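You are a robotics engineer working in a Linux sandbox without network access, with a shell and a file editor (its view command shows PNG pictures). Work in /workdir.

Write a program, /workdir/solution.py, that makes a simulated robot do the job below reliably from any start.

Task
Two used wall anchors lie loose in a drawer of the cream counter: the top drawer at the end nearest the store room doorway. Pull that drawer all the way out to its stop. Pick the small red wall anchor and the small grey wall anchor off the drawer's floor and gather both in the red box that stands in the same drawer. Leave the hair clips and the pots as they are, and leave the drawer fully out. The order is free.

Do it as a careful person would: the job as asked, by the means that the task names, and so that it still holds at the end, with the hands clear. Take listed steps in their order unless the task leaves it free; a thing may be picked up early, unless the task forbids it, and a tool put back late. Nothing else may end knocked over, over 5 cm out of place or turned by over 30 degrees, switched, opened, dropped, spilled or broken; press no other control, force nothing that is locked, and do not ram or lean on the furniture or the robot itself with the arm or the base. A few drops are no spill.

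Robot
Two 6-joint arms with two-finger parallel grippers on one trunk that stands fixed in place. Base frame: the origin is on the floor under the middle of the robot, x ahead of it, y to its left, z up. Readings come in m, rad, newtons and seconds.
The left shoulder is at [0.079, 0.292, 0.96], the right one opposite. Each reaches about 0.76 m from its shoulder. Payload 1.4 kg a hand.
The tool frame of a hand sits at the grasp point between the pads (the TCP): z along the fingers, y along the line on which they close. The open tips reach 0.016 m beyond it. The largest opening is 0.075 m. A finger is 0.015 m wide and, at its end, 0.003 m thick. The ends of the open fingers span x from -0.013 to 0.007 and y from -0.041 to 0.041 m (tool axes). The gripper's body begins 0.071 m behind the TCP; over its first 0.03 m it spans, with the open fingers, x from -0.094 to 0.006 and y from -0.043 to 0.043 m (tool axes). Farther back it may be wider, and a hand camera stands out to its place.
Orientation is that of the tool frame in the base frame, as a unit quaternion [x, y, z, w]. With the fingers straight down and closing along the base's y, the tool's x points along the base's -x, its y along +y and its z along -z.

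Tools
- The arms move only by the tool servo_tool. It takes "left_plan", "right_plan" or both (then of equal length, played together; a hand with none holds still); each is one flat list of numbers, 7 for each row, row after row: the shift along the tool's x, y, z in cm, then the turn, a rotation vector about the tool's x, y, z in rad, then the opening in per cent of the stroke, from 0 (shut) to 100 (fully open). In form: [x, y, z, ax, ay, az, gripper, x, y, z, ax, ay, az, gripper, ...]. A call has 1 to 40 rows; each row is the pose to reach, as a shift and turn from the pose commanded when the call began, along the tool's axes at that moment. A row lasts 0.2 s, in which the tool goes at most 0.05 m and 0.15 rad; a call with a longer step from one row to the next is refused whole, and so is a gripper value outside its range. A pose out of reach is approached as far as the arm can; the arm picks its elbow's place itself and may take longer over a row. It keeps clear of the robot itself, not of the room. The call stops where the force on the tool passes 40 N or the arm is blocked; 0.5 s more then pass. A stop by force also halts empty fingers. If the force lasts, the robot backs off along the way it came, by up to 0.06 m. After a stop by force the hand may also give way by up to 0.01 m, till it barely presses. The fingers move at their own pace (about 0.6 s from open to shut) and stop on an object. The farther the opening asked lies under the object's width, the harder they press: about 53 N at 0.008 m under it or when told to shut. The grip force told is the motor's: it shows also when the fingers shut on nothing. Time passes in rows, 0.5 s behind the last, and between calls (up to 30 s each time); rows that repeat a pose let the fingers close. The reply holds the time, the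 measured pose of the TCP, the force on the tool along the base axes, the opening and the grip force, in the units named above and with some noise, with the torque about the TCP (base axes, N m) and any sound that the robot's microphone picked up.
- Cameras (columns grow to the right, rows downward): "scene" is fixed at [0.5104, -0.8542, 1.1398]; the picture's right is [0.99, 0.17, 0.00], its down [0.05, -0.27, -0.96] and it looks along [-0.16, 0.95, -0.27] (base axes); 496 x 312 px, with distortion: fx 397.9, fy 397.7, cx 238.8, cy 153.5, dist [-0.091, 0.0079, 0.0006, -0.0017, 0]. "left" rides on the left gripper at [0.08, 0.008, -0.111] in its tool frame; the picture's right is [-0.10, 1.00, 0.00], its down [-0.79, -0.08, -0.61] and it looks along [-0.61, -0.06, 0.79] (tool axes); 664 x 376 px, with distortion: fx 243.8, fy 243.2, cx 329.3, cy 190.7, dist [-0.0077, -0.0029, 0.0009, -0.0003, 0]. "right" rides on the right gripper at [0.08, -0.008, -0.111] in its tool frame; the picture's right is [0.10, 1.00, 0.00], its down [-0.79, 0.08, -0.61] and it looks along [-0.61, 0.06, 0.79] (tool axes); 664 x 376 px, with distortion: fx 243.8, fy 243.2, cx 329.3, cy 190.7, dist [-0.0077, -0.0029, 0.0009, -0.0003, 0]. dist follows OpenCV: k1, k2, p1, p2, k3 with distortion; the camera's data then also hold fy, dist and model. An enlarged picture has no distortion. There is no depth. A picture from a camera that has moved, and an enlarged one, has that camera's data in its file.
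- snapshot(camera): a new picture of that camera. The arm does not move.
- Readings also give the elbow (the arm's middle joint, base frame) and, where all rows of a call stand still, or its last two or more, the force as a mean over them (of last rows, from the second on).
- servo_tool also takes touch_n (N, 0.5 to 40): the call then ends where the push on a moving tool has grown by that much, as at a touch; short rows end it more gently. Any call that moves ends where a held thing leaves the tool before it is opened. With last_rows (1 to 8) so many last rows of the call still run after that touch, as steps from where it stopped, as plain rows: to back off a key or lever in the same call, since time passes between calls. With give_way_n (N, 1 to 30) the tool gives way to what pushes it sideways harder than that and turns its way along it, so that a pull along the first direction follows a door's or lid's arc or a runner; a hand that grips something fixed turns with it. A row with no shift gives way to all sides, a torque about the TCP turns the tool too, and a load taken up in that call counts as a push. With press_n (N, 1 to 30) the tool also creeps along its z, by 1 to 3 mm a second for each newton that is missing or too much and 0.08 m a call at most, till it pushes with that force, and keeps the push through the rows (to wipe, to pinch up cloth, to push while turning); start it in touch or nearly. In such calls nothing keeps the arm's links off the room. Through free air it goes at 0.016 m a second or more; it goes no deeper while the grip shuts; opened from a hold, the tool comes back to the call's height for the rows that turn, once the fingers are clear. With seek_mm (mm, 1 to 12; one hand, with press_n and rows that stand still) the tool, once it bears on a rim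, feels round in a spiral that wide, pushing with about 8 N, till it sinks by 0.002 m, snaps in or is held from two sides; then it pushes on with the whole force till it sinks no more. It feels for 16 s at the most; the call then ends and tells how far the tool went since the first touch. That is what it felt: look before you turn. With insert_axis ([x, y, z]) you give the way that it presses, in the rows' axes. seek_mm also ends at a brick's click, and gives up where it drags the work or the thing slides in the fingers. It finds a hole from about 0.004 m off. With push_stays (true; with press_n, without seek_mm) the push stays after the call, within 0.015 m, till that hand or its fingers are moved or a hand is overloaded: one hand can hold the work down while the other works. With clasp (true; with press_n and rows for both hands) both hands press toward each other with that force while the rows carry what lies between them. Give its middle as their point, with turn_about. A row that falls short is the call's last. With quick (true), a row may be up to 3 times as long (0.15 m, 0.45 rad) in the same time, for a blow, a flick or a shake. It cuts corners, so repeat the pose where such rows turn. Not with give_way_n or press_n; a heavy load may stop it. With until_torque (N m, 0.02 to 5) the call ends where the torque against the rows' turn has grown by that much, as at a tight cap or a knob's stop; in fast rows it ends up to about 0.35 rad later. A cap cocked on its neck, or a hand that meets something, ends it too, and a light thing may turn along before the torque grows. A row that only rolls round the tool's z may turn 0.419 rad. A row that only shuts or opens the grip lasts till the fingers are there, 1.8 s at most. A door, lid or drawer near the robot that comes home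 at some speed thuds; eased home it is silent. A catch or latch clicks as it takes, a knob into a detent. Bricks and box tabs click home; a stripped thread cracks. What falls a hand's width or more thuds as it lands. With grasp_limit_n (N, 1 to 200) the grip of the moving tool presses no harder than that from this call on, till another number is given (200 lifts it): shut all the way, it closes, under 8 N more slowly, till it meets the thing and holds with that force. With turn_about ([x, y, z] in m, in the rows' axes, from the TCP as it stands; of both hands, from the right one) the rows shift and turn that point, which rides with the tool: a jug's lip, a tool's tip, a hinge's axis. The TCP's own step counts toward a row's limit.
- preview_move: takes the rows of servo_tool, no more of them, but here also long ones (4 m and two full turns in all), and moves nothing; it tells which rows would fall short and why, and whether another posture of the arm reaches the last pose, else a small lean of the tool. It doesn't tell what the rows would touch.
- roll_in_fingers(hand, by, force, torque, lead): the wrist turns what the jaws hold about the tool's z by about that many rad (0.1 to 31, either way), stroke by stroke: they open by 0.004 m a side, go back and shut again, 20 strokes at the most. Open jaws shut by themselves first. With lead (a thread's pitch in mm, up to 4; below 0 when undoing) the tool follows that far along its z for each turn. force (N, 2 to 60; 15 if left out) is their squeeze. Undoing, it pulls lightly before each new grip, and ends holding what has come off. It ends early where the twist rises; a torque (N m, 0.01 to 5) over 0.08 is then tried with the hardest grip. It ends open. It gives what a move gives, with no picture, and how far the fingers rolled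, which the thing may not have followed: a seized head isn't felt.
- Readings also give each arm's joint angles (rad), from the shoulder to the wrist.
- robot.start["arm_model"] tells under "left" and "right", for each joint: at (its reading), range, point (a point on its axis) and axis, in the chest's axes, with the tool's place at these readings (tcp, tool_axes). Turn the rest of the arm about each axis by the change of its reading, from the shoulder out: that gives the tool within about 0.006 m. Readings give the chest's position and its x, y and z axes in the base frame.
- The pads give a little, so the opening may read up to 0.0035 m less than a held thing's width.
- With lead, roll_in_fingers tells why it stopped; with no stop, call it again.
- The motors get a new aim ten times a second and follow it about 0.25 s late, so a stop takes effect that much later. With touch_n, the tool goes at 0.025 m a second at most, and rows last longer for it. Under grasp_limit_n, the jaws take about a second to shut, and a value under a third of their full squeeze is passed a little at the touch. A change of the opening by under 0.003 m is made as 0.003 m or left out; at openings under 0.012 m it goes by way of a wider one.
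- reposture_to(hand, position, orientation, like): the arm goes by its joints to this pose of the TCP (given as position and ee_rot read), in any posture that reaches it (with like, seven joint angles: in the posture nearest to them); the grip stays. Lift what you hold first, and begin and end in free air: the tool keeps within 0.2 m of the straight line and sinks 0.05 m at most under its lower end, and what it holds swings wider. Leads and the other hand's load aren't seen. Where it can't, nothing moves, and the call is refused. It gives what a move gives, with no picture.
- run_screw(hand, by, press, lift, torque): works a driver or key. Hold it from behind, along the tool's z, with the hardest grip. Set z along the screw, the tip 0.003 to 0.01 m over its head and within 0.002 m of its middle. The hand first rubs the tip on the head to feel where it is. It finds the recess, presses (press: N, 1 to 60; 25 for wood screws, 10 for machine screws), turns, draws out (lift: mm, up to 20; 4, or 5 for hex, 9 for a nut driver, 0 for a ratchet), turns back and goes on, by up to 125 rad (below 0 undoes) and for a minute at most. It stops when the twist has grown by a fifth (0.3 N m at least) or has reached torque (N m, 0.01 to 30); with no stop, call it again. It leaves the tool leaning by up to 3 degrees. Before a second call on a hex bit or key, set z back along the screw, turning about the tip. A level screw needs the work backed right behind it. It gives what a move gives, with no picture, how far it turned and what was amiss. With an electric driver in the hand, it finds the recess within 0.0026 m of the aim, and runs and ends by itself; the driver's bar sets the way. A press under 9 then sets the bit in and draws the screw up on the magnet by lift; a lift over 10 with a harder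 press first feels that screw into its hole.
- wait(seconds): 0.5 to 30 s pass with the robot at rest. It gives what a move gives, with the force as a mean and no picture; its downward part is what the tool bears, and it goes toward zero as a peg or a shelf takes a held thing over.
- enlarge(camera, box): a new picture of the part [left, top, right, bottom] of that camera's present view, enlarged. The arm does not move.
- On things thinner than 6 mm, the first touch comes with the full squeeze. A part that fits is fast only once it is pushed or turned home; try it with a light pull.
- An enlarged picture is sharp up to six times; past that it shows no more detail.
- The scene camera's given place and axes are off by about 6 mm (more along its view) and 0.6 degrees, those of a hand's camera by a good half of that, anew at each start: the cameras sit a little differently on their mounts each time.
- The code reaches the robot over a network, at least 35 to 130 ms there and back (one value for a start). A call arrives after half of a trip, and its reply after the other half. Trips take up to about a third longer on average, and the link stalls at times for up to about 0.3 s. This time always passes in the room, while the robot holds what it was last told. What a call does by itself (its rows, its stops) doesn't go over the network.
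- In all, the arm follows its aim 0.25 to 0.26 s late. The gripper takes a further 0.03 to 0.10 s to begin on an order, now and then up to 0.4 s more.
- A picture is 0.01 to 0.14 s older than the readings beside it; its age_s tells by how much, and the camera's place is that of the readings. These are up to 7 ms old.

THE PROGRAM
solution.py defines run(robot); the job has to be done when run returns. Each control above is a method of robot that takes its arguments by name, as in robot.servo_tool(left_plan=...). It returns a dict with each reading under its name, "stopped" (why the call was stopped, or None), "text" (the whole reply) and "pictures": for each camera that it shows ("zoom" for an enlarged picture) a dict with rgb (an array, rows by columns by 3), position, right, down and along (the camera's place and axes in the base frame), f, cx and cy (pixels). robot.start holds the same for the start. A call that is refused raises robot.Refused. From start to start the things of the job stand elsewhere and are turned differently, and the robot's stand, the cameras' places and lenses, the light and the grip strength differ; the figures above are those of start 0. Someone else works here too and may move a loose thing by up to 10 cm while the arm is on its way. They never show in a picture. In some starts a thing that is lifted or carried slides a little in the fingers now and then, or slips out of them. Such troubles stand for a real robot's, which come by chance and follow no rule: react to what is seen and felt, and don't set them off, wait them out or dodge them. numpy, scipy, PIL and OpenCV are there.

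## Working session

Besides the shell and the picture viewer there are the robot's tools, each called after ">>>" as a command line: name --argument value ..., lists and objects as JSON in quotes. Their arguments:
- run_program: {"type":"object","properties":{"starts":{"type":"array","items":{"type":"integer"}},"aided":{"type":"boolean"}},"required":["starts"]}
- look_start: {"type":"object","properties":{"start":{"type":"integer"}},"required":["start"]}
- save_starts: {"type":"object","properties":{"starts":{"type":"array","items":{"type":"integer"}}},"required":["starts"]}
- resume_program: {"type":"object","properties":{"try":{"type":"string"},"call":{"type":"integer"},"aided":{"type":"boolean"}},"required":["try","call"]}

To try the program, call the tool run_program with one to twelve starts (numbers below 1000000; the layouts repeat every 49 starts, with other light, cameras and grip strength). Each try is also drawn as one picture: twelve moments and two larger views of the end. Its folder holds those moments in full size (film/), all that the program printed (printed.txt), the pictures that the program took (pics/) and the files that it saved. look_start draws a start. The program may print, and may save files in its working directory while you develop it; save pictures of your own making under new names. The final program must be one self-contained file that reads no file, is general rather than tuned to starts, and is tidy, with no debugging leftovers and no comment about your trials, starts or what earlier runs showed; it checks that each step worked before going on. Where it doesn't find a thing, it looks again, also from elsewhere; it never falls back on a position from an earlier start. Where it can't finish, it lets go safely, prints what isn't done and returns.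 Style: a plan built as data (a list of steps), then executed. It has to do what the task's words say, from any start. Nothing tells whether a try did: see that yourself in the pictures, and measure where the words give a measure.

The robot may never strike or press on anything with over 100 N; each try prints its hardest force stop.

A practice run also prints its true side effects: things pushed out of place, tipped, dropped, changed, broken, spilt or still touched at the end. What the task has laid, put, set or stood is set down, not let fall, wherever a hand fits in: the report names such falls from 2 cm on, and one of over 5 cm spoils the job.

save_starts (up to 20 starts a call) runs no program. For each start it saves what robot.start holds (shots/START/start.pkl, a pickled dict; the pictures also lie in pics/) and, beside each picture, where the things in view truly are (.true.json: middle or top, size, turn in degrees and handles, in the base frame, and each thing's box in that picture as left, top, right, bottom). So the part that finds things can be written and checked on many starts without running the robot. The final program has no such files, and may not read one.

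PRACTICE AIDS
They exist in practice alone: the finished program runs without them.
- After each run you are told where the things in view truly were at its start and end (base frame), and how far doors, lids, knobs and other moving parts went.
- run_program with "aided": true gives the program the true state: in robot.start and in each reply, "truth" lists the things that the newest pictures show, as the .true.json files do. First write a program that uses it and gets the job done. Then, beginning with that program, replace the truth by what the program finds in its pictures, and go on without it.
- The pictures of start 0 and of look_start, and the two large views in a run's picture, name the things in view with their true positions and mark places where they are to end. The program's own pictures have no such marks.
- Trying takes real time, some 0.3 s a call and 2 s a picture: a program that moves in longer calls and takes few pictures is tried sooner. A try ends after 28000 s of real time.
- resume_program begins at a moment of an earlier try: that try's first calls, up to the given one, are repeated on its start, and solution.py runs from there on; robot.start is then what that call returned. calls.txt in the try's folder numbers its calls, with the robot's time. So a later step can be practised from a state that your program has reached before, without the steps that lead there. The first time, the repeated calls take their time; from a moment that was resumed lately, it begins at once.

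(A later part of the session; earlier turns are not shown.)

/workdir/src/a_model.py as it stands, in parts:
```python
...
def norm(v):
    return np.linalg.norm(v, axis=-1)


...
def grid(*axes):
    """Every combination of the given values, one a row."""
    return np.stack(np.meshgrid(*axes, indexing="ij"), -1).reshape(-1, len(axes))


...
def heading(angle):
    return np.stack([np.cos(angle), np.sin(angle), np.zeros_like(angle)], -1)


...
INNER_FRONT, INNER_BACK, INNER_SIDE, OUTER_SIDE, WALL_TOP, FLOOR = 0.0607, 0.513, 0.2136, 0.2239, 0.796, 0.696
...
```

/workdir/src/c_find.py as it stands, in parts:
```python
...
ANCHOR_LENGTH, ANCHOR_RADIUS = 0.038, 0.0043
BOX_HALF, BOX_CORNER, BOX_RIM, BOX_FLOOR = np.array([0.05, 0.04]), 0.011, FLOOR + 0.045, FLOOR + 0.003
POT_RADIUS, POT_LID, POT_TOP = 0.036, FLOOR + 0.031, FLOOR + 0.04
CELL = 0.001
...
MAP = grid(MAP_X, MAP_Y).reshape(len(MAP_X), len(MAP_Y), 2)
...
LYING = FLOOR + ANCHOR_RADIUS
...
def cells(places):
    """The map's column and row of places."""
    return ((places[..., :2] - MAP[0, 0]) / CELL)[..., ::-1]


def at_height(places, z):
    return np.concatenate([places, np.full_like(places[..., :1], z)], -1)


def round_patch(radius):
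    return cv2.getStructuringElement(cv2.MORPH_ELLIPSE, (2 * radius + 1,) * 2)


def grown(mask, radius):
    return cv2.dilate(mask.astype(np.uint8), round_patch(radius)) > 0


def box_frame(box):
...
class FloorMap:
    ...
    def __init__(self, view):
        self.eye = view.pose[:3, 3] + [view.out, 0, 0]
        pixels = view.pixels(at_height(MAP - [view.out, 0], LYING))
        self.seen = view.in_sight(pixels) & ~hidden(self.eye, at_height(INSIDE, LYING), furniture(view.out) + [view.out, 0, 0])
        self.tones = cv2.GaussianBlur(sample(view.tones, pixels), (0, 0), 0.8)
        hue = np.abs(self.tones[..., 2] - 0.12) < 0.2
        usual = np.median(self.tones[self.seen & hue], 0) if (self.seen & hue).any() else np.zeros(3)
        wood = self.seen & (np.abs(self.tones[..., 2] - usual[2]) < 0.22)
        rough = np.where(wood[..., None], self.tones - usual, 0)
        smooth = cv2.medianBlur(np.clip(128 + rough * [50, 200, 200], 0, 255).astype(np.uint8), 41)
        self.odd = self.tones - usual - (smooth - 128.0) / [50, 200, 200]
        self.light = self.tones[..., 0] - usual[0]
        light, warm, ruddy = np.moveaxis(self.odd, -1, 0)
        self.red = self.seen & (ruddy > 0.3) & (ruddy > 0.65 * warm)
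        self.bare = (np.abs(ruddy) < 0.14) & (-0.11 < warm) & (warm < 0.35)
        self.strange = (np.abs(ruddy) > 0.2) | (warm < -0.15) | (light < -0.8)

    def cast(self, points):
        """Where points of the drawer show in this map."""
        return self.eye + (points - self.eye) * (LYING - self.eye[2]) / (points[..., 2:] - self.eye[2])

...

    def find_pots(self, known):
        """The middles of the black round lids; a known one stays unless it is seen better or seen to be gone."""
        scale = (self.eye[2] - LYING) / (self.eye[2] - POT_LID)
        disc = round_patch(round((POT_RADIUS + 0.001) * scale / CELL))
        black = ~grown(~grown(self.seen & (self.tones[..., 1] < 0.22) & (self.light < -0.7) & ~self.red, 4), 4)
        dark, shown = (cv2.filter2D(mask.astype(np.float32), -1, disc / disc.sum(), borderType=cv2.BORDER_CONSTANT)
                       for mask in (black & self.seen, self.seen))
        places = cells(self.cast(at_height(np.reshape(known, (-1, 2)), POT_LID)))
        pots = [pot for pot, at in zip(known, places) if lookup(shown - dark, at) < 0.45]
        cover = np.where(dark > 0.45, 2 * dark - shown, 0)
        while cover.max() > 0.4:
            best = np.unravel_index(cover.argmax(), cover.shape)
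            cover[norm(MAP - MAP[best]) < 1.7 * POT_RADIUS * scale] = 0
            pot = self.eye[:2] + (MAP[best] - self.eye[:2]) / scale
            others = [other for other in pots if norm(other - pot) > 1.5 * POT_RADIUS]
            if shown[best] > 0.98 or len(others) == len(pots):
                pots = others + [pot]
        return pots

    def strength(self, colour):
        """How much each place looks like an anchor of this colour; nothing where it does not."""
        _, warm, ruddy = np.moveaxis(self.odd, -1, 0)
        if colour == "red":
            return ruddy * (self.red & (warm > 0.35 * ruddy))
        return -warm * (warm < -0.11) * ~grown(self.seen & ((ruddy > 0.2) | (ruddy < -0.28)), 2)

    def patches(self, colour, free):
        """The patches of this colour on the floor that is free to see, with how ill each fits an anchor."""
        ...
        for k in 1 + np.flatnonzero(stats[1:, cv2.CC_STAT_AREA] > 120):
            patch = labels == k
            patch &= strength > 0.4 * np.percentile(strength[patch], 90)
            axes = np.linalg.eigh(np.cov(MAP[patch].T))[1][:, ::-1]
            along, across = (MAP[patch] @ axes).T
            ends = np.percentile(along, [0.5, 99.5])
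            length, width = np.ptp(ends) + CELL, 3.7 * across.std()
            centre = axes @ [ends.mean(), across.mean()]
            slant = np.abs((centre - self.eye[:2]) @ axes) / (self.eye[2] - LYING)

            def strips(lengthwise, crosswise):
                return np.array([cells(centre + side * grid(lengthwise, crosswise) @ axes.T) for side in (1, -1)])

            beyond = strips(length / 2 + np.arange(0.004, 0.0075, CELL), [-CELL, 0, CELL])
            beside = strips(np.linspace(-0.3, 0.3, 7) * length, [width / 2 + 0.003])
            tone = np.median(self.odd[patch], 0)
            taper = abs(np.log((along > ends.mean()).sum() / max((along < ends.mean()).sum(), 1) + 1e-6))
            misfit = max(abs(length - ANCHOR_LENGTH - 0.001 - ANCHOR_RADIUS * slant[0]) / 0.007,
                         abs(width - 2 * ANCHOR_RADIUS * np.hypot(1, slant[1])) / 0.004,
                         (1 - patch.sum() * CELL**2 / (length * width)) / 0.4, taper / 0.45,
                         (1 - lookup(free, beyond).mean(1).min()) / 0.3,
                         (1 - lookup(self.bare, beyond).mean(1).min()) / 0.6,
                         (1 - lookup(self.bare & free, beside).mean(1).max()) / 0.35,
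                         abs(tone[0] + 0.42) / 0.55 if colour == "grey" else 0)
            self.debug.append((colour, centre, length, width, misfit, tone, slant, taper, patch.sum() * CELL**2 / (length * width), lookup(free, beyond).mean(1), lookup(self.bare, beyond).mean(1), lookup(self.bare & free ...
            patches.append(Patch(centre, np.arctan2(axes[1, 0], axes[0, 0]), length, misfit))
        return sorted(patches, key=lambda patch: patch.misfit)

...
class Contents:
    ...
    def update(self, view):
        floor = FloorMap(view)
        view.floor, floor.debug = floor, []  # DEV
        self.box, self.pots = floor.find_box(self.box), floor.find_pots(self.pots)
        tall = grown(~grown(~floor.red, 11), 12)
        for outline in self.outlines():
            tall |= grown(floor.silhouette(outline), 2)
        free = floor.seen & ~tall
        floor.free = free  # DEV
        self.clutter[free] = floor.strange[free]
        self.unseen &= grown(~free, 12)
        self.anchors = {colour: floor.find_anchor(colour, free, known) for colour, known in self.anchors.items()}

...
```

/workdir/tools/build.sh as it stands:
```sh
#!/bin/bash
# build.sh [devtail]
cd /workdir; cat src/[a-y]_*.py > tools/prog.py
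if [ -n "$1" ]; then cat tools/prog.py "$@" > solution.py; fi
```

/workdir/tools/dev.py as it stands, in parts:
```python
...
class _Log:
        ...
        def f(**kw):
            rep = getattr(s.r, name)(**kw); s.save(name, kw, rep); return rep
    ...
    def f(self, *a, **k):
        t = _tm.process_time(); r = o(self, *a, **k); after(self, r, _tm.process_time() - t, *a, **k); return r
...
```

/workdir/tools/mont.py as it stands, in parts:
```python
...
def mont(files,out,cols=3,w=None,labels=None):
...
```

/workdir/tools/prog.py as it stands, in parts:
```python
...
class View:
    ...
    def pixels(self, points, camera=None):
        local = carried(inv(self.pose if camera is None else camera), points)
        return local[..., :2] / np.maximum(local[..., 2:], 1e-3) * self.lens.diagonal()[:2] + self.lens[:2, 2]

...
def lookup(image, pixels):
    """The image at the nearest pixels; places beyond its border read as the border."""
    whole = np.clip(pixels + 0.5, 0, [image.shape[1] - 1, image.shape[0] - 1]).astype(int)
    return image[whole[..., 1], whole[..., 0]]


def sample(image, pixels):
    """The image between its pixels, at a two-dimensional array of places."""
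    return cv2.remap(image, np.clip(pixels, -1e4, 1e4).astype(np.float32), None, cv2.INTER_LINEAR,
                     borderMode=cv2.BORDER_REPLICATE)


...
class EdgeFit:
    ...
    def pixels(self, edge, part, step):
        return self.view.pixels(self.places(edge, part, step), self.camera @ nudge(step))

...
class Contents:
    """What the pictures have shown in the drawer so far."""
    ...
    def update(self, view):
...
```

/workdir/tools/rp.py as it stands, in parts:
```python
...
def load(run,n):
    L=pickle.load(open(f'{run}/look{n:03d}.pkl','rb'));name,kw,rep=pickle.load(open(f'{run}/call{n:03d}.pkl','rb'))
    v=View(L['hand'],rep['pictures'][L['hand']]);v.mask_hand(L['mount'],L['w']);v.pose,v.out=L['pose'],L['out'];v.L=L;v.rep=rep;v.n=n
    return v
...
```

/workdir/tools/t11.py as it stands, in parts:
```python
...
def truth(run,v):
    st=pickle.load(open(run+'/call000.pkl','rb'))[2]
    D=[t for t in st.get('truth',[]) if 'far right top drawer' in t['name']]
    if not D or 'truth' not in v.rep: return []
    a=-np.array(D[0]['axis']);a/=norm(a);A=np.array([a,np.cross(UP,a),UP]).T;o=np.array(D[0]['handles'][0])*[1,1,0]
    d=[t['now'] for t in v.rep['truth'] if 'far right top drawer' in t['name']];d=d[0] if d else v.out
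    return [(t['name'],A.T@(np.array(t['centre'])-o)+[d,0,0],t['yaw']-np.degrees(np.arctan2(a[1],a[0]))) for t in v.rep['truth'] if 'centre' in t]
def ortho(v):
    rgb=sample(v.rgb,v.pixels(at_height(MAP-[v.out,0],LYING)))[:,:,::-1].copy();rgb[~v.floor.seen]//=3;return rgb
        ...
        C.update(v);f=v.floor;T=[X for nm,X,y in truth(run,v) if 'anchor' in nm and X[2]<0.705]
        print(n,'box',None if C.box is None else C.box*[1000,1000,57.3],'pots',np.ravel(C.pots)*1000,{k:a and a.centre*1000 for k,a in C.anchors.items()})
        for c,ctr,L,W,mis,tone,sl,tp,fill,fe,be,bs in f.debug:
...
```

```bash
cd /workdir && sed -i "s/if 'centre' in t\]/if 'centre' in t and 'yaw' in t]/" tools/t11.py && python3 tools/t11.py runs/008_start15 runs/008_start2 | cut -c1-200
```

```text
18 box [ 134.6 -126.9   21. ] pots [] {'red': array([ 277.6, -130.3]), 'grey': array([ 329.9, -196.2])}
     REAL  red [ 277.6 -130.3] mis 0.24 L 43 W 8.9 tp 0.05 fill 0.90 [-65.6  68.7  66.2] [1.  0.6] [1. 1.] [1. 1.] [1. 1.]
     REAL  grey [ 329.9 -196.2] mis 0.82 L 42 W 8.6 tp 0.37 fill 0.85 [-12.  -19.   -4.4] [1.1 0.8] [1. 1.] [1. 1.] [1. 1.]
     false grey [502.8 205.1] mis 1.05 L 49 W 10.0 tp 0.47 fill 0.68 [-24.2 -13.8  -2.9] [1.7 0.2] [1. 1.] [1.  0.9] [1. 1.]
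27 box [ 134.2 -126.8  200.4] pots [] {'red': array([ 277.2, -130.1]), 'grey': array([ 329.9, -195.7])}
     REAL  red [ 277.2 -130.1] mis 0.24 L 43 W 9.4 tp 0.08 fill 0.91 [-64.1  66.9  64.6] [1.  0.6] [1. 1.] [1. 1.] [1. 1.]
     REAL  grey [ 329.9 -195.7] mis 0.60 L 41 W 8.9 tp 0.14 fill 0.88 [ -9.  -19.7  -4.5] [1.2 0.9] [1. 1.] [1. 1.] [1. 1.]
29 box [ 134.2 -126.8  200.4] pots [ 415.1 -113.9  415.1   -6.8] {'red': array([ 277.5, -129.6]), 'grey': array([ 329.5, -193.8])}
     REAL  red [ 277.5 -129.6] mis 0.21 L 40 W 8.7 tp 0.07 fill 0.92 [-85.9  86.9  88. ] [0.5 0.5] [1. 1.] [1. 1.] [1. 1.]
     REAL  grey [ 329.5 -193.8] mis 0.48 L 41 W 8.3 tp 0.12 fill 0.90 [-15.4 -24.7  -6. ] [0.7 0.6] [1. 1.] [1. 1.] [1. 1.]
34 box [ 137.3 -128.1   19.5] pots [ 415.1 -113.9] {'red': array([ 277.5, -129.6]), 'grey': array([ 329.5, -193.8])}
     REAL  red [ 280.4 -129.4] mis 3.33 L 41 W 8.2 tp 0.06 fill 0.91 [-56.7  46.2  57.7] [0.5 0. ] [0. 1.] [1. 1.] [1. 1.]
     false grey [200.1  54.2] mis 1.40 L 39 W 8.8 tp 0.21 fill 0.76 [ 35.2 -14.   -5.9] [1.7 0.2] [1. 1.] [1. 1.] [1. 0.]
     REAL  grey [ 328.2 -181.4] mis 3.33 L 19 W 7.7 tp 0.11 fill 0.85 [-30.3 -30.1  -8.6] [0.2 0.1] [1. 0.] [1. 0.] [1. 1.]
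38 box [ 137.3 -128.4   18.5] pots [ 415.1 -113.9] {'red': array([ 280.4, -130.2]), 'grey': array([ 329.5, -193.8])}
     REAL  red [ 280.4 -130.2] mis 0.32 L 41 W 8.5 tp 0.02 fill 0.87 [-53.2  35.7  44.8] [0.7 0. ] [1. 1.] [1. 1.] [1. 1.]
     REAL  grey [ 328.4 -183.8] mis 3.33 L 24 W 7.4 tp 0.10 fill 0.88 [-31.7 -28.   -7.4] [0.2 0.1] [1. 0.] [1. 0.] [1. 1.]
43 box [ 136.1 -128.4   19.7] pots [ 415.1 -113.9] {'red': None, 'grey': array([ 329.5, -193.8])}
     false grey [446.7  76.6] mis 0.91 L 57 W 10.6 tp 0.37 fill 0.74 [-80.3 -18.3  -3.5] [2.7 0.4] [1. 1.] [1. 1.] [1. 0.]
50 box [ 136.2 -128.1   19.7] pots [ 415.1 -113.9] {'red': None, 'grey': array([ 329.5, -193.8])}
52 box [ 136.2 -128.1   19.7] pots [ 415.1 -113.9] {'red': None, 'grey': array([ 329.5, -193.8])}
     false red [119.8  -1. ] mis 1.39 L 40 W 10.1 tp 0.29 fill 0.87 [-61.9  59.7  67.3] [0.4 0.1] [1. 1.] [1.  0.2] [1. 1.]
54 box [ 135.3 -128.5   21.2] pots [ 415.1 -113.9] {'red': None, 'grey': array([ 328.8, -192.5])}
     REAL  grey [ 328.8 -192.5] mis 0.69 L 37 W 8.2 tp 0.04 fill 0.91 [-19.9 -19.8  -4.6] [0.2 0.8] [1. 1.] [1. 1.] [1. 1.]
58 box [ 136.  -128.4   18.5] pots [] {'red': None, 'grey': array([ 328.8, -192.5])}
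     false grey [ 289.3 -130.2] mis 1.44 L 37 W 11.3 tp 0.11 fill 0.49 [ 37.2 -16.   -6.3] [0.7 0.1] [1. 1.] [1. 1.] [0. 1.]
60 box [ 132.4 -129.3   19.3] pots [] {'red': None, 'grey': array([ 328.8, -192.5])}
62 box [ 133.  -129.4   19.7] pots [] {'red': None, 'grey': array([ 328.8, -192.5])}
64 box [ 132.4 -129.6   19.7] pots [] {'red': None, 'grey': array([ 328.8, -192.5])}
66 box [ 133.2 -129.6   19.5] pots [] {'red': None, 'grey': array([ 328.8, -192.5])}
68 box [ 132.1 -129.6   19.3] pots [] {'red': None, 'grey': array([ 328.8, -192.5])}
70 box [ 132.9 -129.5   18.9] pots [] {'red': None, 'grey': array([ 328.8, -192.5])}
72 box [ 132.2 -129.2   18.3] pots [] {'red': None, 'grey': array([ 328.8, -192.5])}
15 box None pots [] {'red': None, 'grey': None}
17 box [ 125.3 -143.9  143.1] pots [] {'red': array([ 284. , -110.7]), 'grey': array([ 277.2, -177.5])}
     REAL  red [ 284.  -110.7] mis 0.25 L 43 W 12.0 tp 0.09 fill 0.90 [-99.8  79.3  78.2] [0.6 0.9] [1. 1.] [1. 1.] [1. 1.]
     REAL  grey [ 277.2 -177.5] mis 0.64 L 39 W 7.1 tp 0.11 fill 0.90 [-16.  -21.1  -5.7] [1.1 0.2] [1. 1.] [1. 1.] [1. 1.]
25 box [ 125.4 -144.2  142.9] pots [] {'red': array([ 283.2, -111.1]), 'grey': array([ 277.2, -177.5])}
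     REAL  red [ 283.2 -111.1] mis 0.39 L 40 W 10.3 tp 0.04 fill 0.91 [-71.6  68.9  66.4] [0.6 1. ] [1. 1.] [1. 1.] [1. 1.]
     REAL  grey [ 276.4 -178. ] mis 1.13 L 36 W 7.1 tp 0.06 fill 0.91 [-24.4 -17.9  -4.5] [1.2 0.2] [1. 1.] [1. 1.] [1. 1.]
27 box [ 125.4 -144.2  142.9] pots [ 413.7 -112.2  413.7   -8.3] {'red': array([ 283.3, -110.6]), 'grey': array([ 276.8, -177.5])}
     REAL  red [ 283.3 -110.6] mis 0.39 L 39 W 8.3 tp 0.03 fill 0.91 [-92.5  89.1  87.5] [0.3 0.6] [1. 1.] [1. 1.] [1. 1.]
     REAL  grey [ 276.8 -177.5] mis 0.58 L 38 W 7.5 tp 0.02 fill 0.92 [-32.1 -22.7  -6.1] [0.7 0.1] [1. 1.] [1. 1.] [1. 1.]
29 box [ 124.8 -145.8  -38.2] pots [ 413.7   -8.3  409.7 -116.6] {'red': array([ 282.6, -111.1]), 'grey': array([ 275.6, -178.2])}
     REAL  red [ 282.6 -111.1] mis 0.23 L 42 W 7.7 tp 0.03 fill 0.92 [-87.5  91.   98.7] [0.6 0. ] [1. 1.] [1. 1.] [1. 1.]
     REAL  grey [ 275.6 -178.2] mis 0.43 L 39 W 9.2 tp 0.07 fill 0.91 [-19.  -27.2  -7.5] [0.4 0.8] [1. 1.] [1. 1.] [1. 1.]
31 box [ 124.2 -146.4  -36.7] pots [ 413.7   -8.3  411.5 -116.7] {'red': array([ 281.6, -110.6]), 'grey': array([ 275.6, -178.2])}
     REAL  red [ 281.6 -110.6] mis 0.22 L 43 W 7.9 tp 0.05 fill 0.91 [-76.4  87.7  98.1] [0.7 0. ] [1. 1.] [1. 1.] [1. 1.]
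     REAL  grey [ 279.8 -179.8] mis 3.33 L 29 W 9.3 tp 0.28 fill 0.86 [-18.7 -30.   -8.3] [0.7 0.9] [0. 1.] [0. 1.] [1. 1.]
```

```bash
cd /workdir && cat > tools/t12.py <<'EOF'
from t11 import *
ims=[]
for run,n in [('runs/008_start15',29),('runs/008_start15',34),('runs/008_start15',58),('runs/008_start15',54),('runs/008_start2',29),('runs/008_start2',25)]:
    v=load(run,n);Contents().update(v);f=v.floor
    sl=slice(250,None),slice(0,330)
    ims+=[ortho(v)[sl],cv2.cvtColor(np.clip(200+f.light*80,0,255).astype(np.uint8),8)[sl],cv2.cvtColor(np.clip(f.tones[...,1]*300,0,255).astype(np.uint8),8)[sl]]
mont(ims,'view/a.png',6,w=330,labels=['']*30)
EOF
python3 tools/t12.py
```

```text
(no output)
```

View /workdir/view/a.png

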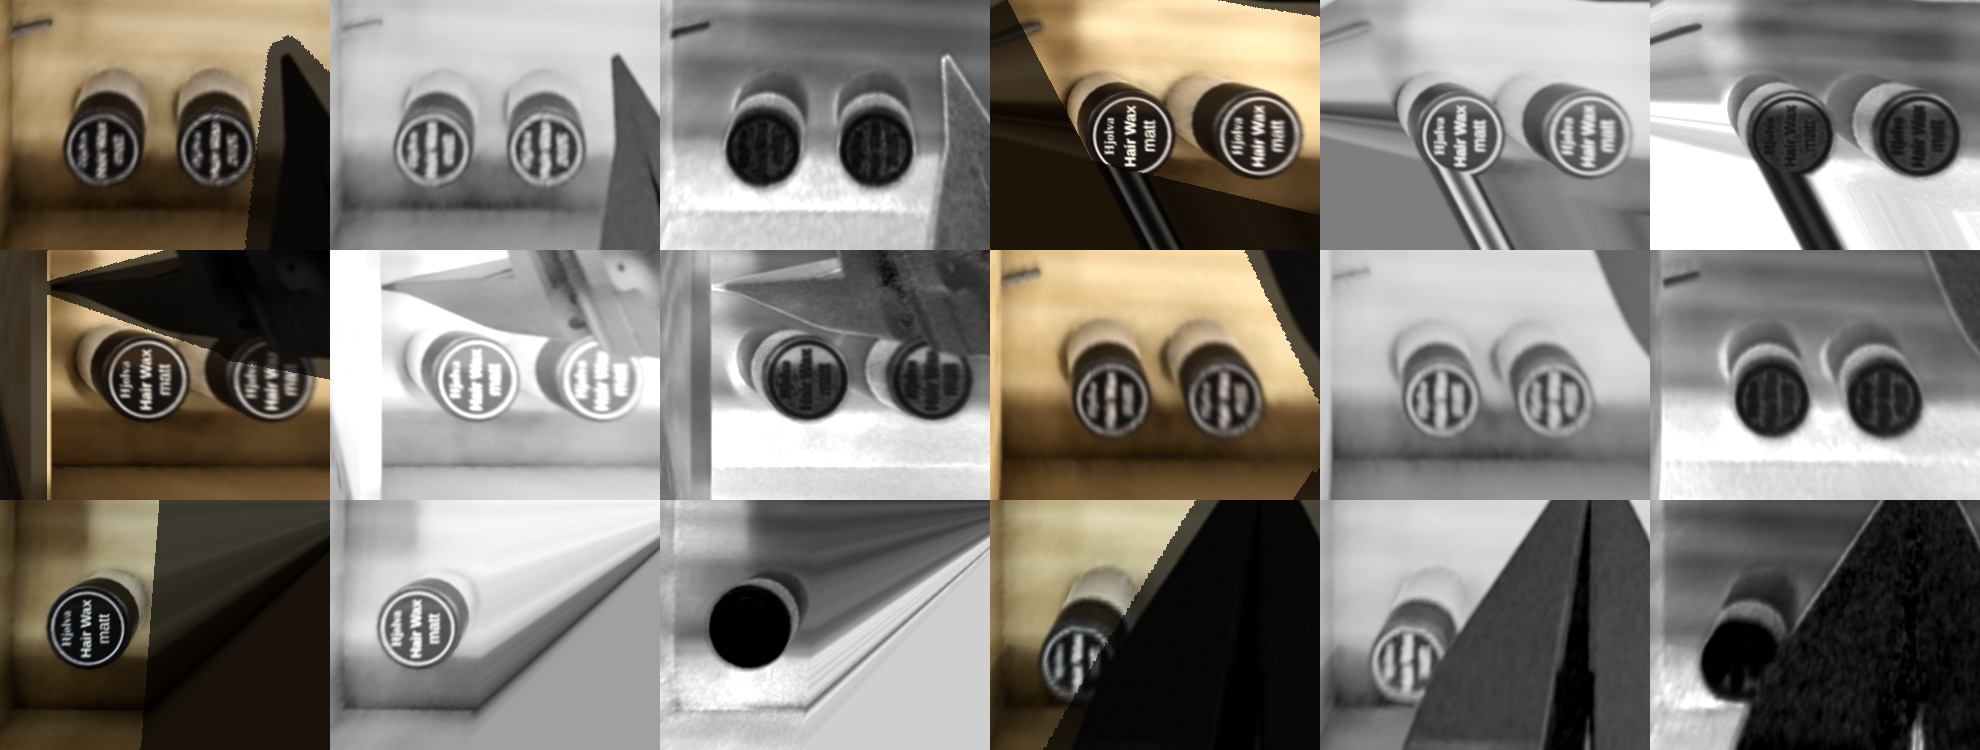

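```bash
cd /workdir && python3 - <<'EOF'
p='/workdir/src/c_find.py'; s=open(p).read()
s=s.replace("POT_RADIUS, POT_LID, POT_TOP = 0.036, FLOOR + 0.031, FLOOR + 0.04","POT_RADIUS, POT_RING, POT_TOP = 0.036, 0.032, FLOOR + 0.04")
a=s.index('    def find_pots(self, known):'); b=s.index('    def strength(self')
s=s[:a]+'''    def find_pots(self, known):
        """The middles of the black lids with their white rings; a known one stays unless it is seen to be gone."""
        scale = (self.eye[2] - LYING) / (self.eye[2] - POT_TOP)
        span = np.arange(-70, 71) * CELL / scale
        radius, seen = np.hypot(*np.meshgrid(span, span)), self.seen[..., None].astype(np.float32)

        def round_about(inner, outer):
            ring = (inner <= radius) & (radius < outer)
            sums = cv2.filter2D(np.dstack([self.tones[..., :2] * seen, seen]), -1, ring / ring.sum(),
                                borderType=cv2.BORDER_CONSTANT)
            return np.moveaxis(sums[..., :2] / np.maximum(sums[..., 2:], 0.01), -1, 0), sums[..., 2]

        (white, _), shown = round_about(POT_RING - 0.001, POT_RING + 0.001)
        black = np.maximum(*(round_about(POT_RING + by - 0.001, POT_RING + by + 0.001)[0][0] for by in (-0.003, 0.003)))
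        neutral = round_about(POT_RADIUS + 0.001, POT_RADIUS + 0.006)[0][1] - round_about(0, POT_RING)[0][1]
        places = cells(self.cast(at_height(np.reshape(known, (-1, 2)), POT_TOP)))
        pots = [pot for pot, at in zip(known, places) if lookup((shown < 0.7) | grown(neutral > 0.1, 10), at)]
        merit = (white - black + neutral) * shown * ((white - black > 0.04) & (neutral > 0.12) & (shown > 0.5))
        while merit.max() > 0.2:
            best = np.unravel_index(merit.argmax(), merit.shape)
            self.debug2.append((merit[best], (white - black)[best], neutral[best], shown[best]))  # DEV
            merit[norm(MAP - MAP[best]) < 1.7 * POT_RADIUS * scale] = 0
            pot = self.eye[:2] + (MAP[best] - self.eye[:2]) / scale
            pots = [other for other in pots if norm(other - pot) > 1.5 * POT_RADIUS] + [pot]
        return pots

'''+s[b:]
s=s.replace("view.floor, floor.debug = floor, []  # DEV","view.floor, floor.debug, floor.debug2 = floor, [], []  # DEV")
s=s.replace("        self.light = self.tones[..., 0] - usual[0]\n","")
s=s.replace('''def round_patch(radius):
    return cv2.getStructuringElement(cv2.MORPH_ELLIPSE, (2 * radius + 1,) * 2)


def grown(mask, radius):
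    return cv2.dilate(mask.astype(np.uint8), round_patch(radius)) > 0
''','''def grown(mask, radius):
    disc = cv2.getStructuringElement(cv2.MORPH_ELLIPSE, (2 * radius + 1,) * 2)
    return cv2.dilate(mask.astype(np.uint8), disc) > 0
''')
s=s.replace("abs(length - ANCHOR_LENGTH - 0.001 - ANCHOR_RADIUS * slant[0]) / 0.007","abs(length - ANCHOR_LENGTH - 0.002) / 0.008")
s=s.replace('''            slant = np.abs((centre - self.eye[:2]) @ axes) / (self.eye[2] - LYING)
''','''            slant = np.abs((centre - self.eye[:2]) @ axes) / (self.eye[2] - LYING)
''')
s=s.replace("abs(tone[0] + 0.42) / 0.55 if colour == \"grey\" else 0)","norm(slant) / 2.2, abs(tone[0] + 0.42) / 0.55 if colour == \"grey\" else 0)")
open(p,'w').write(s)
EOF
sed -i "s/'pots',np.ravel(C.pots)\*1000,/'pots',np.ravel(C.pots)*1000,np.ravel(f.debug2)*100,/" tools/t11.py; tools/build.sh;  python3 tools/t11.py runs/008_start15 runs/008_start2 | grep -v REAL | cut -c1-170
```

```text
18 box [ 134.6 -126.9   21. ] pots [ 112.6  -72.8  218.7 -110.8] [ 31.8   4.7  27.2 100.   26.6   5.   21.6 100. ] {'red': None, 'grey': array([ 329.9, -196.2])}
     false grey [502.8 205.1] mis 1.10 L 49 W 10.0 tp 0.47 fill 0.68 [-24.2 -13.8  -2.9] [1.7 0.2] [1. 1.] [1.  0.9] [1. 1.]
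27 box [ 134.2 -126.8  200.4] pots [ 220.7    2.9  408.4 -108.5  217.2 -110.3  125.1  -73.4] [ 41.5   4.6  60.4  63.8  38.1  31.   36.   56.9  25.7   4.1  21.6 100.   21.
29 box [ 134.2 -126.8  200.4] pots [ 220.7    2.9  217.2 -110.3  125.1  -73.4  404.5 -113.9  408.9  -13.8  205.9   58.9] [ 57.   12.1  44.8 100.   54.1  12.   42.  100.  
34 box [ 137.3 -128.1   19.5] pots [ 220.7    2.9  217.2 -110.3  125.1  -73.4  205.9   58.9  407.5   -7.6  409.9 -113.8  153.2 -128.   134.2 -198.6] [ 58.8  27.   31.7 10
     false grey [514.3 212.5] mis 1.47 L 28 W 8.7 tp 0.20 fill 0.83 [-50.7 -16.4  -1.5] [2.8 0.3] [1. 1.] [0.7 1. ] [1. 1.]
38 box [ 137.3 -128.4   18.5] pots [ 220.7    2.9  217.2 -110.3  125.1  -73.4  205.9   58.9  153.2 -128.   406.5  -10.1  409.4 -115.1  151.5 -188.6] [ 62.3  29.1  33.1 10
43 box [ 136.1 -128.4   19.7] pots [ 220.7    2.9  125.1  -73.4  406.5  -10.1  409.4 -115.1  141.2 -150.9   78.8 -150.1  201.3  -65.9] [ 32.9  11.7  21.2 100.   27.2  14.
50 box [ 136.2 -128.1   19.7] pots [ 220.7    2.9  125.1  -73.4  406.5  -10.1  409.4 -115.1   92.2 -156.3  201.5  -65.1] [ 33.3   6.7  40.7  70.2  27.5   5.7  21.8 100. ]
52 box [ 136.2 -128.1   19.7] pots [ 125.1  -73.4  409.4 -115.1   92.2 -156.3  201.5  -65.1  409.9  -11.7] [56.  75.4 30.7 52.8] {'red': None, 'grey': array([ 329.5, -193
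54 box [ 135.3 -128.5   21.2] pots [ 125.1  -73.4   92.2 -156.3  201.5  -65.1  407.  -115.1  405.2   -7.2] [ 55.8  10.2  45.6 100.   47.6  10.5  37.1 100. ] {'red': None,
58 box [ 136.  -128.4   18.5] pots [ 125.1  -73.4  201.5  -65.1  407.2 -108.9  408.    -6.3  143.4 -159.3  215.9 -191.1] [ 56.9  21.3  35.7 100.   52.8  55.1  39.1  56.  
     false grey [ 289.3 -130.2] mis 1.44 L 37 W 11.3 tp 0.11 fill 0.49 [ 37.2 -16.   -6.3] [0.7 0.1] [1. 1.] [1. 1.] [0. 1.]
60 box [ 132.4 -129.3   19.3] pots [ 125.1  -73.4  201.5  -65.1  215.9 -191.1  404.7 -107.5  148.3 -126.4  409.7   -6.9] [59.2 34.9 37.1 82.2 27.5  5.3 24.3 92.8 26.4  9.
     false grey [ 298.8 -120.1] mis 1.44 L 31 W 6.2 tp 0.38 fill 0.75 [ 37.  -17.5  -6.5] [0.6 0.1] [0.9 1. ] [0.9 1. ] [0. 1.]
     false grey [507.8 211.2] mis 1.43 L 29 W 12.3 tp 0.29 fill 0.80 [-42.5 -19.2  -2.3] [2.4 0.2] [1. 1.] [0.7 1. ] [1. 1.]
62 box [ 133.  -129.4   19.7] pots [ 125.1  -73.4  201.5  -65.1  215.9 -191.1  404.2 -108.1  148.8 -127.1  410.8   -8.1] [56.7 33.  38.3 79.5 29.2  4.4 26.5 94.3 25.6  7.
     false grey [ 300.5 -122.2] mis 1.46 L 29 W 5.8 tp 0.47 fill 0.74 [ 38.5 -17.5  -6.3] [0.6 0.1] [0.7 1. ] [0.8 1. ] [0. 1.]
64 box [ 132.4 -129.6   19.7] pots [ 125.1  -73.4  201.5  -65.1  215.9 -191.1  148.8 -127.1  410.8   -8.1  403.7 -107.6] [59.2 41.  38.1 74.8] {'red': None, 'grey': array
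     false grey [506.6 211.4] mis 1.42 L 29 W 10.5 tp 0.16 fill 0.83 [-44.9 -20.5  -1.1] [2.3 0.3] [1. 1.] [0.7 1. ] [1. 1.]
66 box [ 133.2 -129.6   19.5] pots [ 125.1  -73.4  201.5  -65.1  215.9 -191.1  410.8   -8.1  404.4 -107.9  149.2 -126.2] [58.  37.7 38.6 76.  26.6  4.7 23.3 94.8] {'red':
     false grey [507.7 210.5] mis 1.26 L 30 W 10.7 tp 0.00 fill 0.85 [-38.1 -19.1  -1.5] [2.4 0.1] [1. 1.] [0.2 1. ] [1. 1.]
68 box [ 132.1 -129.6   19.3] pots [ 125.1  -73.4  201.5  -65.1  215.9 -191.1  410.8   -8.1  404.3 -107.3  148.4 -126.4] [58.4 38.9 37.6 76.3 27.7  5.2 24.2 94.3] {'red':
70 box [ 132.9 -129.5   18.9] pots [ 125.1  -73.4  201.5  -65.1  215.9 -191.1  404.9 -107.7  147.9 -127.5  410.6   -7.7] [59.9 36.5 38.2 80.1 29.5  5.6 27.1 90.1 25.1  6.
     false grey [ 300.1 -124.3] mis 1.50 L 28 W 6.4 tp 0.47 fill 0.72 [ 40.4 -18.2  -6.8] [0.6 0.1] [0.7 1. ] [0.7 1. ] [0. 1.]
72 box [ 132.2 -129.2   18.3] pots [ 125.1  -73.4  201.5  -65.1  215.9 -191.1  404.2 -107.4  147.6 -127.3  411.7   -7.2] [58.8 37.9 37.4 78.  29.3  4.6 27.3 91.7 22.7  5.
15 box None pots [360.7 -88.9 359.9   2.7] [ 27.8   6.2  21.6 100.   25.5   5.7  19.8 100. ] {'red': None, 'grey': None}
     false grey [527.2 -25.7] mis 1.48 L 28 W 7.8 tp 0.08 fill 0.88 [ 32.7 -18.2  -5.9] [2.8 0.2] [1. 1.] [0.9 1. ] [1. 1.]
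17 box [ 125.3 -143.9  143.1] pots [ 360.7  -88.9  359.9    2.7  198.8   88.6  144.7   20.4  111.1 -131.9] [ 43.1   4.2  66.6  60.9  39.4   4.1  39.   91.4  24.2   9.6  1
25 box [ 125.4 -144.2  142.9] pots [ 359.9    2.7  409.3 -109.   197.1   88.1  142.5   23.   121.4 -139.9] [ 43.3  33.5  39.8  59.1  40.7   4.5  59.4  63.6  36.2   4.2  3
27 box [ 125.4 -144.2  142.9] pots [ 121.4 -139.9  405.2 -114.2  207.9   82.2  407.9   -7.1  128.4   80.4] [ 69.6  19.1  50.5 100.   55.4   4.2  51.1 100.   52.2  54.   4
     false red [87.6 94.4] mis 1.41 L 51 W 8.2 tp 0.10 fill 0.89 [-66.6  51.6  66.2] [0.4 0. ] [1. 1.] [1.  0.8] [1. 0.]
29 box [ 124.8 -145.8  -38.2] pots [ 121.4 -139.9  207.9   82.2  407.9   -7.1  128.4   80.4  403.1 -108.8  118.3  -61.9] [ 81.5  29.9  51.5 100.   29.3   4.2  42.3  62.9]
31 box [ 124.2 -146.4  -36.7] pots [ 207.9   82.2  407.9   -7.1  128.4   80.4  118.3  -61.9  402.7 -108.1  204.5 -169.6] [ 82.3  26.9  55.4 100.   20.6   5.7  35.4  50.3]
```

```bash
cd /workdir && cat > tools/t12.py <<'EOF'
from t11 import *
for run,n in [('runs/008_start15',29),('runs/008_start15',34),('runs/008_start15',58),('runs/008_start15',54),('runs/008_start2',29),('runs/008_start2',27)]:
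    v=load(run,n);best=None
    for c in grid(0.405+np.arange(-6,7)/1e3,-0.11+np.arange(-6,7)/1e3):
        P=at_height(c+np.arange(24,42)[:,None,None]/1e3*heading(np.arange(60)*np.pi/30)[:,:2]-[v.out,0],POT_TOP)
        t=sample(v.tones,v.pixels(P)).mean(1)
        sc=(t[3:-3,0]-np.maximum(t[:-6,0],t[6:,0])).max()
        if best is None or sc>best[0]: best=sc,c,t
    print(n,best[1]*1000,'%.2f'%best[0]);print(((best[2][:,0]-best[2][0,0])*100).round());print((best[2][:,1]*100).round())
EOF
python3 tools/t12.py
```

```text
29 [ 408. -111.] 0.62
[  0.  -2.  13.  49.  86. 110. 111.  92.  57.  24.  14.  25.  38.  47.  49.  48.  47.  47.]
[10. 10.  9.  7.  6.  5.  6. 10. 18. 29. 39. 43. 46. 49. 53. 57. 61. 63.]
34 [ 410. -110.] 1.44
[  0. -12. -20. -15.  40. 128. 144.  89.  13.   0.  18.  39.  41.  43.  46.  51.  53.  54.]
[19. 21. 23. 24. 17.  9.  9. 15. 27. 32. 30. 31. 38. 46. 51. 53. 53. 54.]
58 [ 410. -110.] 1.36
[  0. -10. -21. -19.  33. 100. 127. 105.  42.  -9.  -9.  11.  25.  31.  33.  36.  40.  43.]
[27. 28. 29. 28. 18. 10.  9. 11. 19. 29. 32. 37. 43. 51. 58. 60. 60. 60.]
54 [ 407. -111.] 0.40
[  0.   8.  32.  62.  87. 101. 101.  87.  61.  34.  19.  20.  27.  33.  36.  36.  36.  37.]
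[16. 15. 13. 10.  9.  8.  9. 11. 17. 26. 37. 44. 49. 53. 57. 61. 65. 67.]
29 [ 406. -112.] 1.65
[  0. -17. -24.  -8.  66. 151. 157.  77.  -6. -17.  17.  52.  64.  65.  67.  71.  73.  75.]
[-5. -6. -6. -8. -8. -5. -5. -7. -0. 12. 19. 26. 36. 44. 49. 51. 52. 52.]
27 [ 407. -111.] 0.86
[  0.  -8.  11.  57. 106. 140. 143. 114.  67.  26.  21.  37.  54.  61.  62.  62.  61.  62.]
[-10. -12. -12. -10.  -7.  -5.  -4.  -3.   0.  10.  21.  29.  34.  38.  44.  48.  52.  53.]
```

```bash
cd /workdir && python3 - <<'EOF'
p='/workdir/src/c_find.py'; s=open(p).read()
s=s.replace("0.036, 0.032, FLOOR + 0.04","0.036, 0.0295, FLOOR + 0.04")
s=s.replace("for by in (-0.003, 0.003)))","for by in (-0.004, 0.004)))")
s=s.replace("((white - black > 0.04) & (neutral > 0.12) & (shown > 0.5))","((white - black > 0.25) & (neutral > 0.15) & (shown > 0.5))")
open(p,'w').write(s)
EOF
tools/build.sh;  python3 tools/t11.py runs/008_start15 runs/008_start2 | grep -v "^  " | cut -c1-150
```

```text
18 box [ 134.6 -126.9   21. ] pots [] [] {'red': array([ 277.6, -130.3]), 'grey': array([ 329.9, -196.2])}
27 box [ 134.2 -126.8  200.4] pots [ 407.6 -112. ] [59.3 56.8 41.  60.6] {'red': array([ 277.2, -130.1]), 'grey': array([ 329.9, -195.7])}
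29 box [ 134.2 -126.8  200.4] pots [ 407.1 -111.3  407.1  -10.3] [130.2  80.6  49.6 100.  125.9  81.   44.9 100. ] {'red': array([ 277.5, -129.6]), 'g
34 box [ 137.3 -128.1   19.5] pots [ 409.9 -110.6  410.7   -9.2] [132.2 116.5  38.4  85.3 127.8  91.   36.9 100. ] {'red': array([ 277.5, -129.6]), 'g
38 box [ 137.3 -128.4   18.5] pots [ 410.1  -10.8  409.4 -111.5] [119.3  82.9  36.4 100.  107.2 119.8  36.4  68.6] {'red': array([ 280.4, -130.2]), 'g
43 box [ 136.1 -128.4   19.7] pots [ 410.1  -10.8  409.4 -111.5] [] {'red': None, 'grey': array([ 329.5, -193.8])}
50 box [ 136.2 -128.1   19.7] pots [ 410.1  -10.8  409.4 -111.5] [] {'red': None, 'grey': array([ 329.5, -193.8])}
52 box [ 136.2 -128.1   19.7] pots [ 409.4 -111.5  407.3   -9.2] [78.2 99.5 36.9 57.3] {'red': None, 'grey': array([ 329.5, -193.8])}
54 box [ 135.3 -128.5   21.2] pots [ 407.  -110.6  407.   -10.8] [115.3  66.2  49.1 100.   88.7  46.   42.6 100. ] {'red': None, 'grey': array([ 328.8
58 box [ 136.  -128.4   18.5] pots [ 410.5 -109.7  411.3   -7.9] [150.7 110.5  40.2 100.   83.   88.7  46.8  61.2] {'red': None, 'grey': array([ 328.8
60 box [ 132.4 -129.3   19.3] pots [ 411.3   -7.9  405.5 -111.6] [153.1 115.   44.2  96.2] {'red': None, 'grey': array([ 328.8, -192.5])}
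62 box [ 133.  -129.4   19.7] pots [ 411.3   -7.9  405.8 -111.4] [142.4 113.4  44.1  90.4] {'red': None, 'grey': array([ 328.8, -192.5])}
64 box [ 132.4 -129.6   19.7] pots [ 411.3   -7.9  404.5 -110.9] [130.7 116.2  44.8  81.2] {'red': None, 'grey': array([ 328.8, -192.5])}
66 box [ 133.2 -129.6   19.5] pots [ 411.3   -7.9  405.2 -111.3] [135.5 117.9  44.8  83.3] {'red': None, 'grey': array([ 328.8, -192.5])}
68 box [ 132.1 -129.6   19.3] pots [ 411.3   -7.9  405.1 -111.4] [137.3 118.2  45.4  84. ] {'red': None, 'grey': array([ 328.8, -192.5])}
70 box [ 132.9 -129.5   18.9] pots [ 411.3   -7.9  405.7 -111. ] [139.  111.7  44.5  89. ] {'red': None, 'grey': array([ 328.8, -192.5])}
72 box [ 132.2 -129.2   18.3] pots [ 411.3   -7.9  405.1 -111.5] [137.  113.7  44.9  86.4] {'red': None, 'grey': array([ 328.8, -192.5])}
15 box None pots [] [] {'red': None, 'grey': None}
17 box [ 125.3 -143.9  143.1] pots [] [] {'red': array([ 284. , -110.7]), 'grey': array([ 277.2, -177.5])}
25 box [ 125.4 -144.2  142.9] pots [ 406.6 -111.7] [71.  67.  45.8 62.9] {'red': array([ 283.2, -111.1]), 'grey': array([ 276.4, -178. ])}
27 box [ 125.4 -144.2  142.9] pots [ 407.  -110.7  407.   -10.7] [153.6  98.5  55.1 100.   88.8  99.5  49.9  59.5] {'red': array([ 283.3, -110.6]), 'g
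29 box [ 124.8 -145.8  -38.2] pots [ 407.   -10.7  405.6 -112.2] [182.7 126.7  56.  100. ] {'red': array([ 282.6, -111.1]), 'grey': array([ 275.6, -17
31 box [ 124.2 -146.4  -36.7] pots [ 407.   -10.7  405.1 -111.3] [192.8 134.5  58.3 100. ] {'red': array([ 281.6, -110.6]), 'grey': array([ 275.6, -17
```

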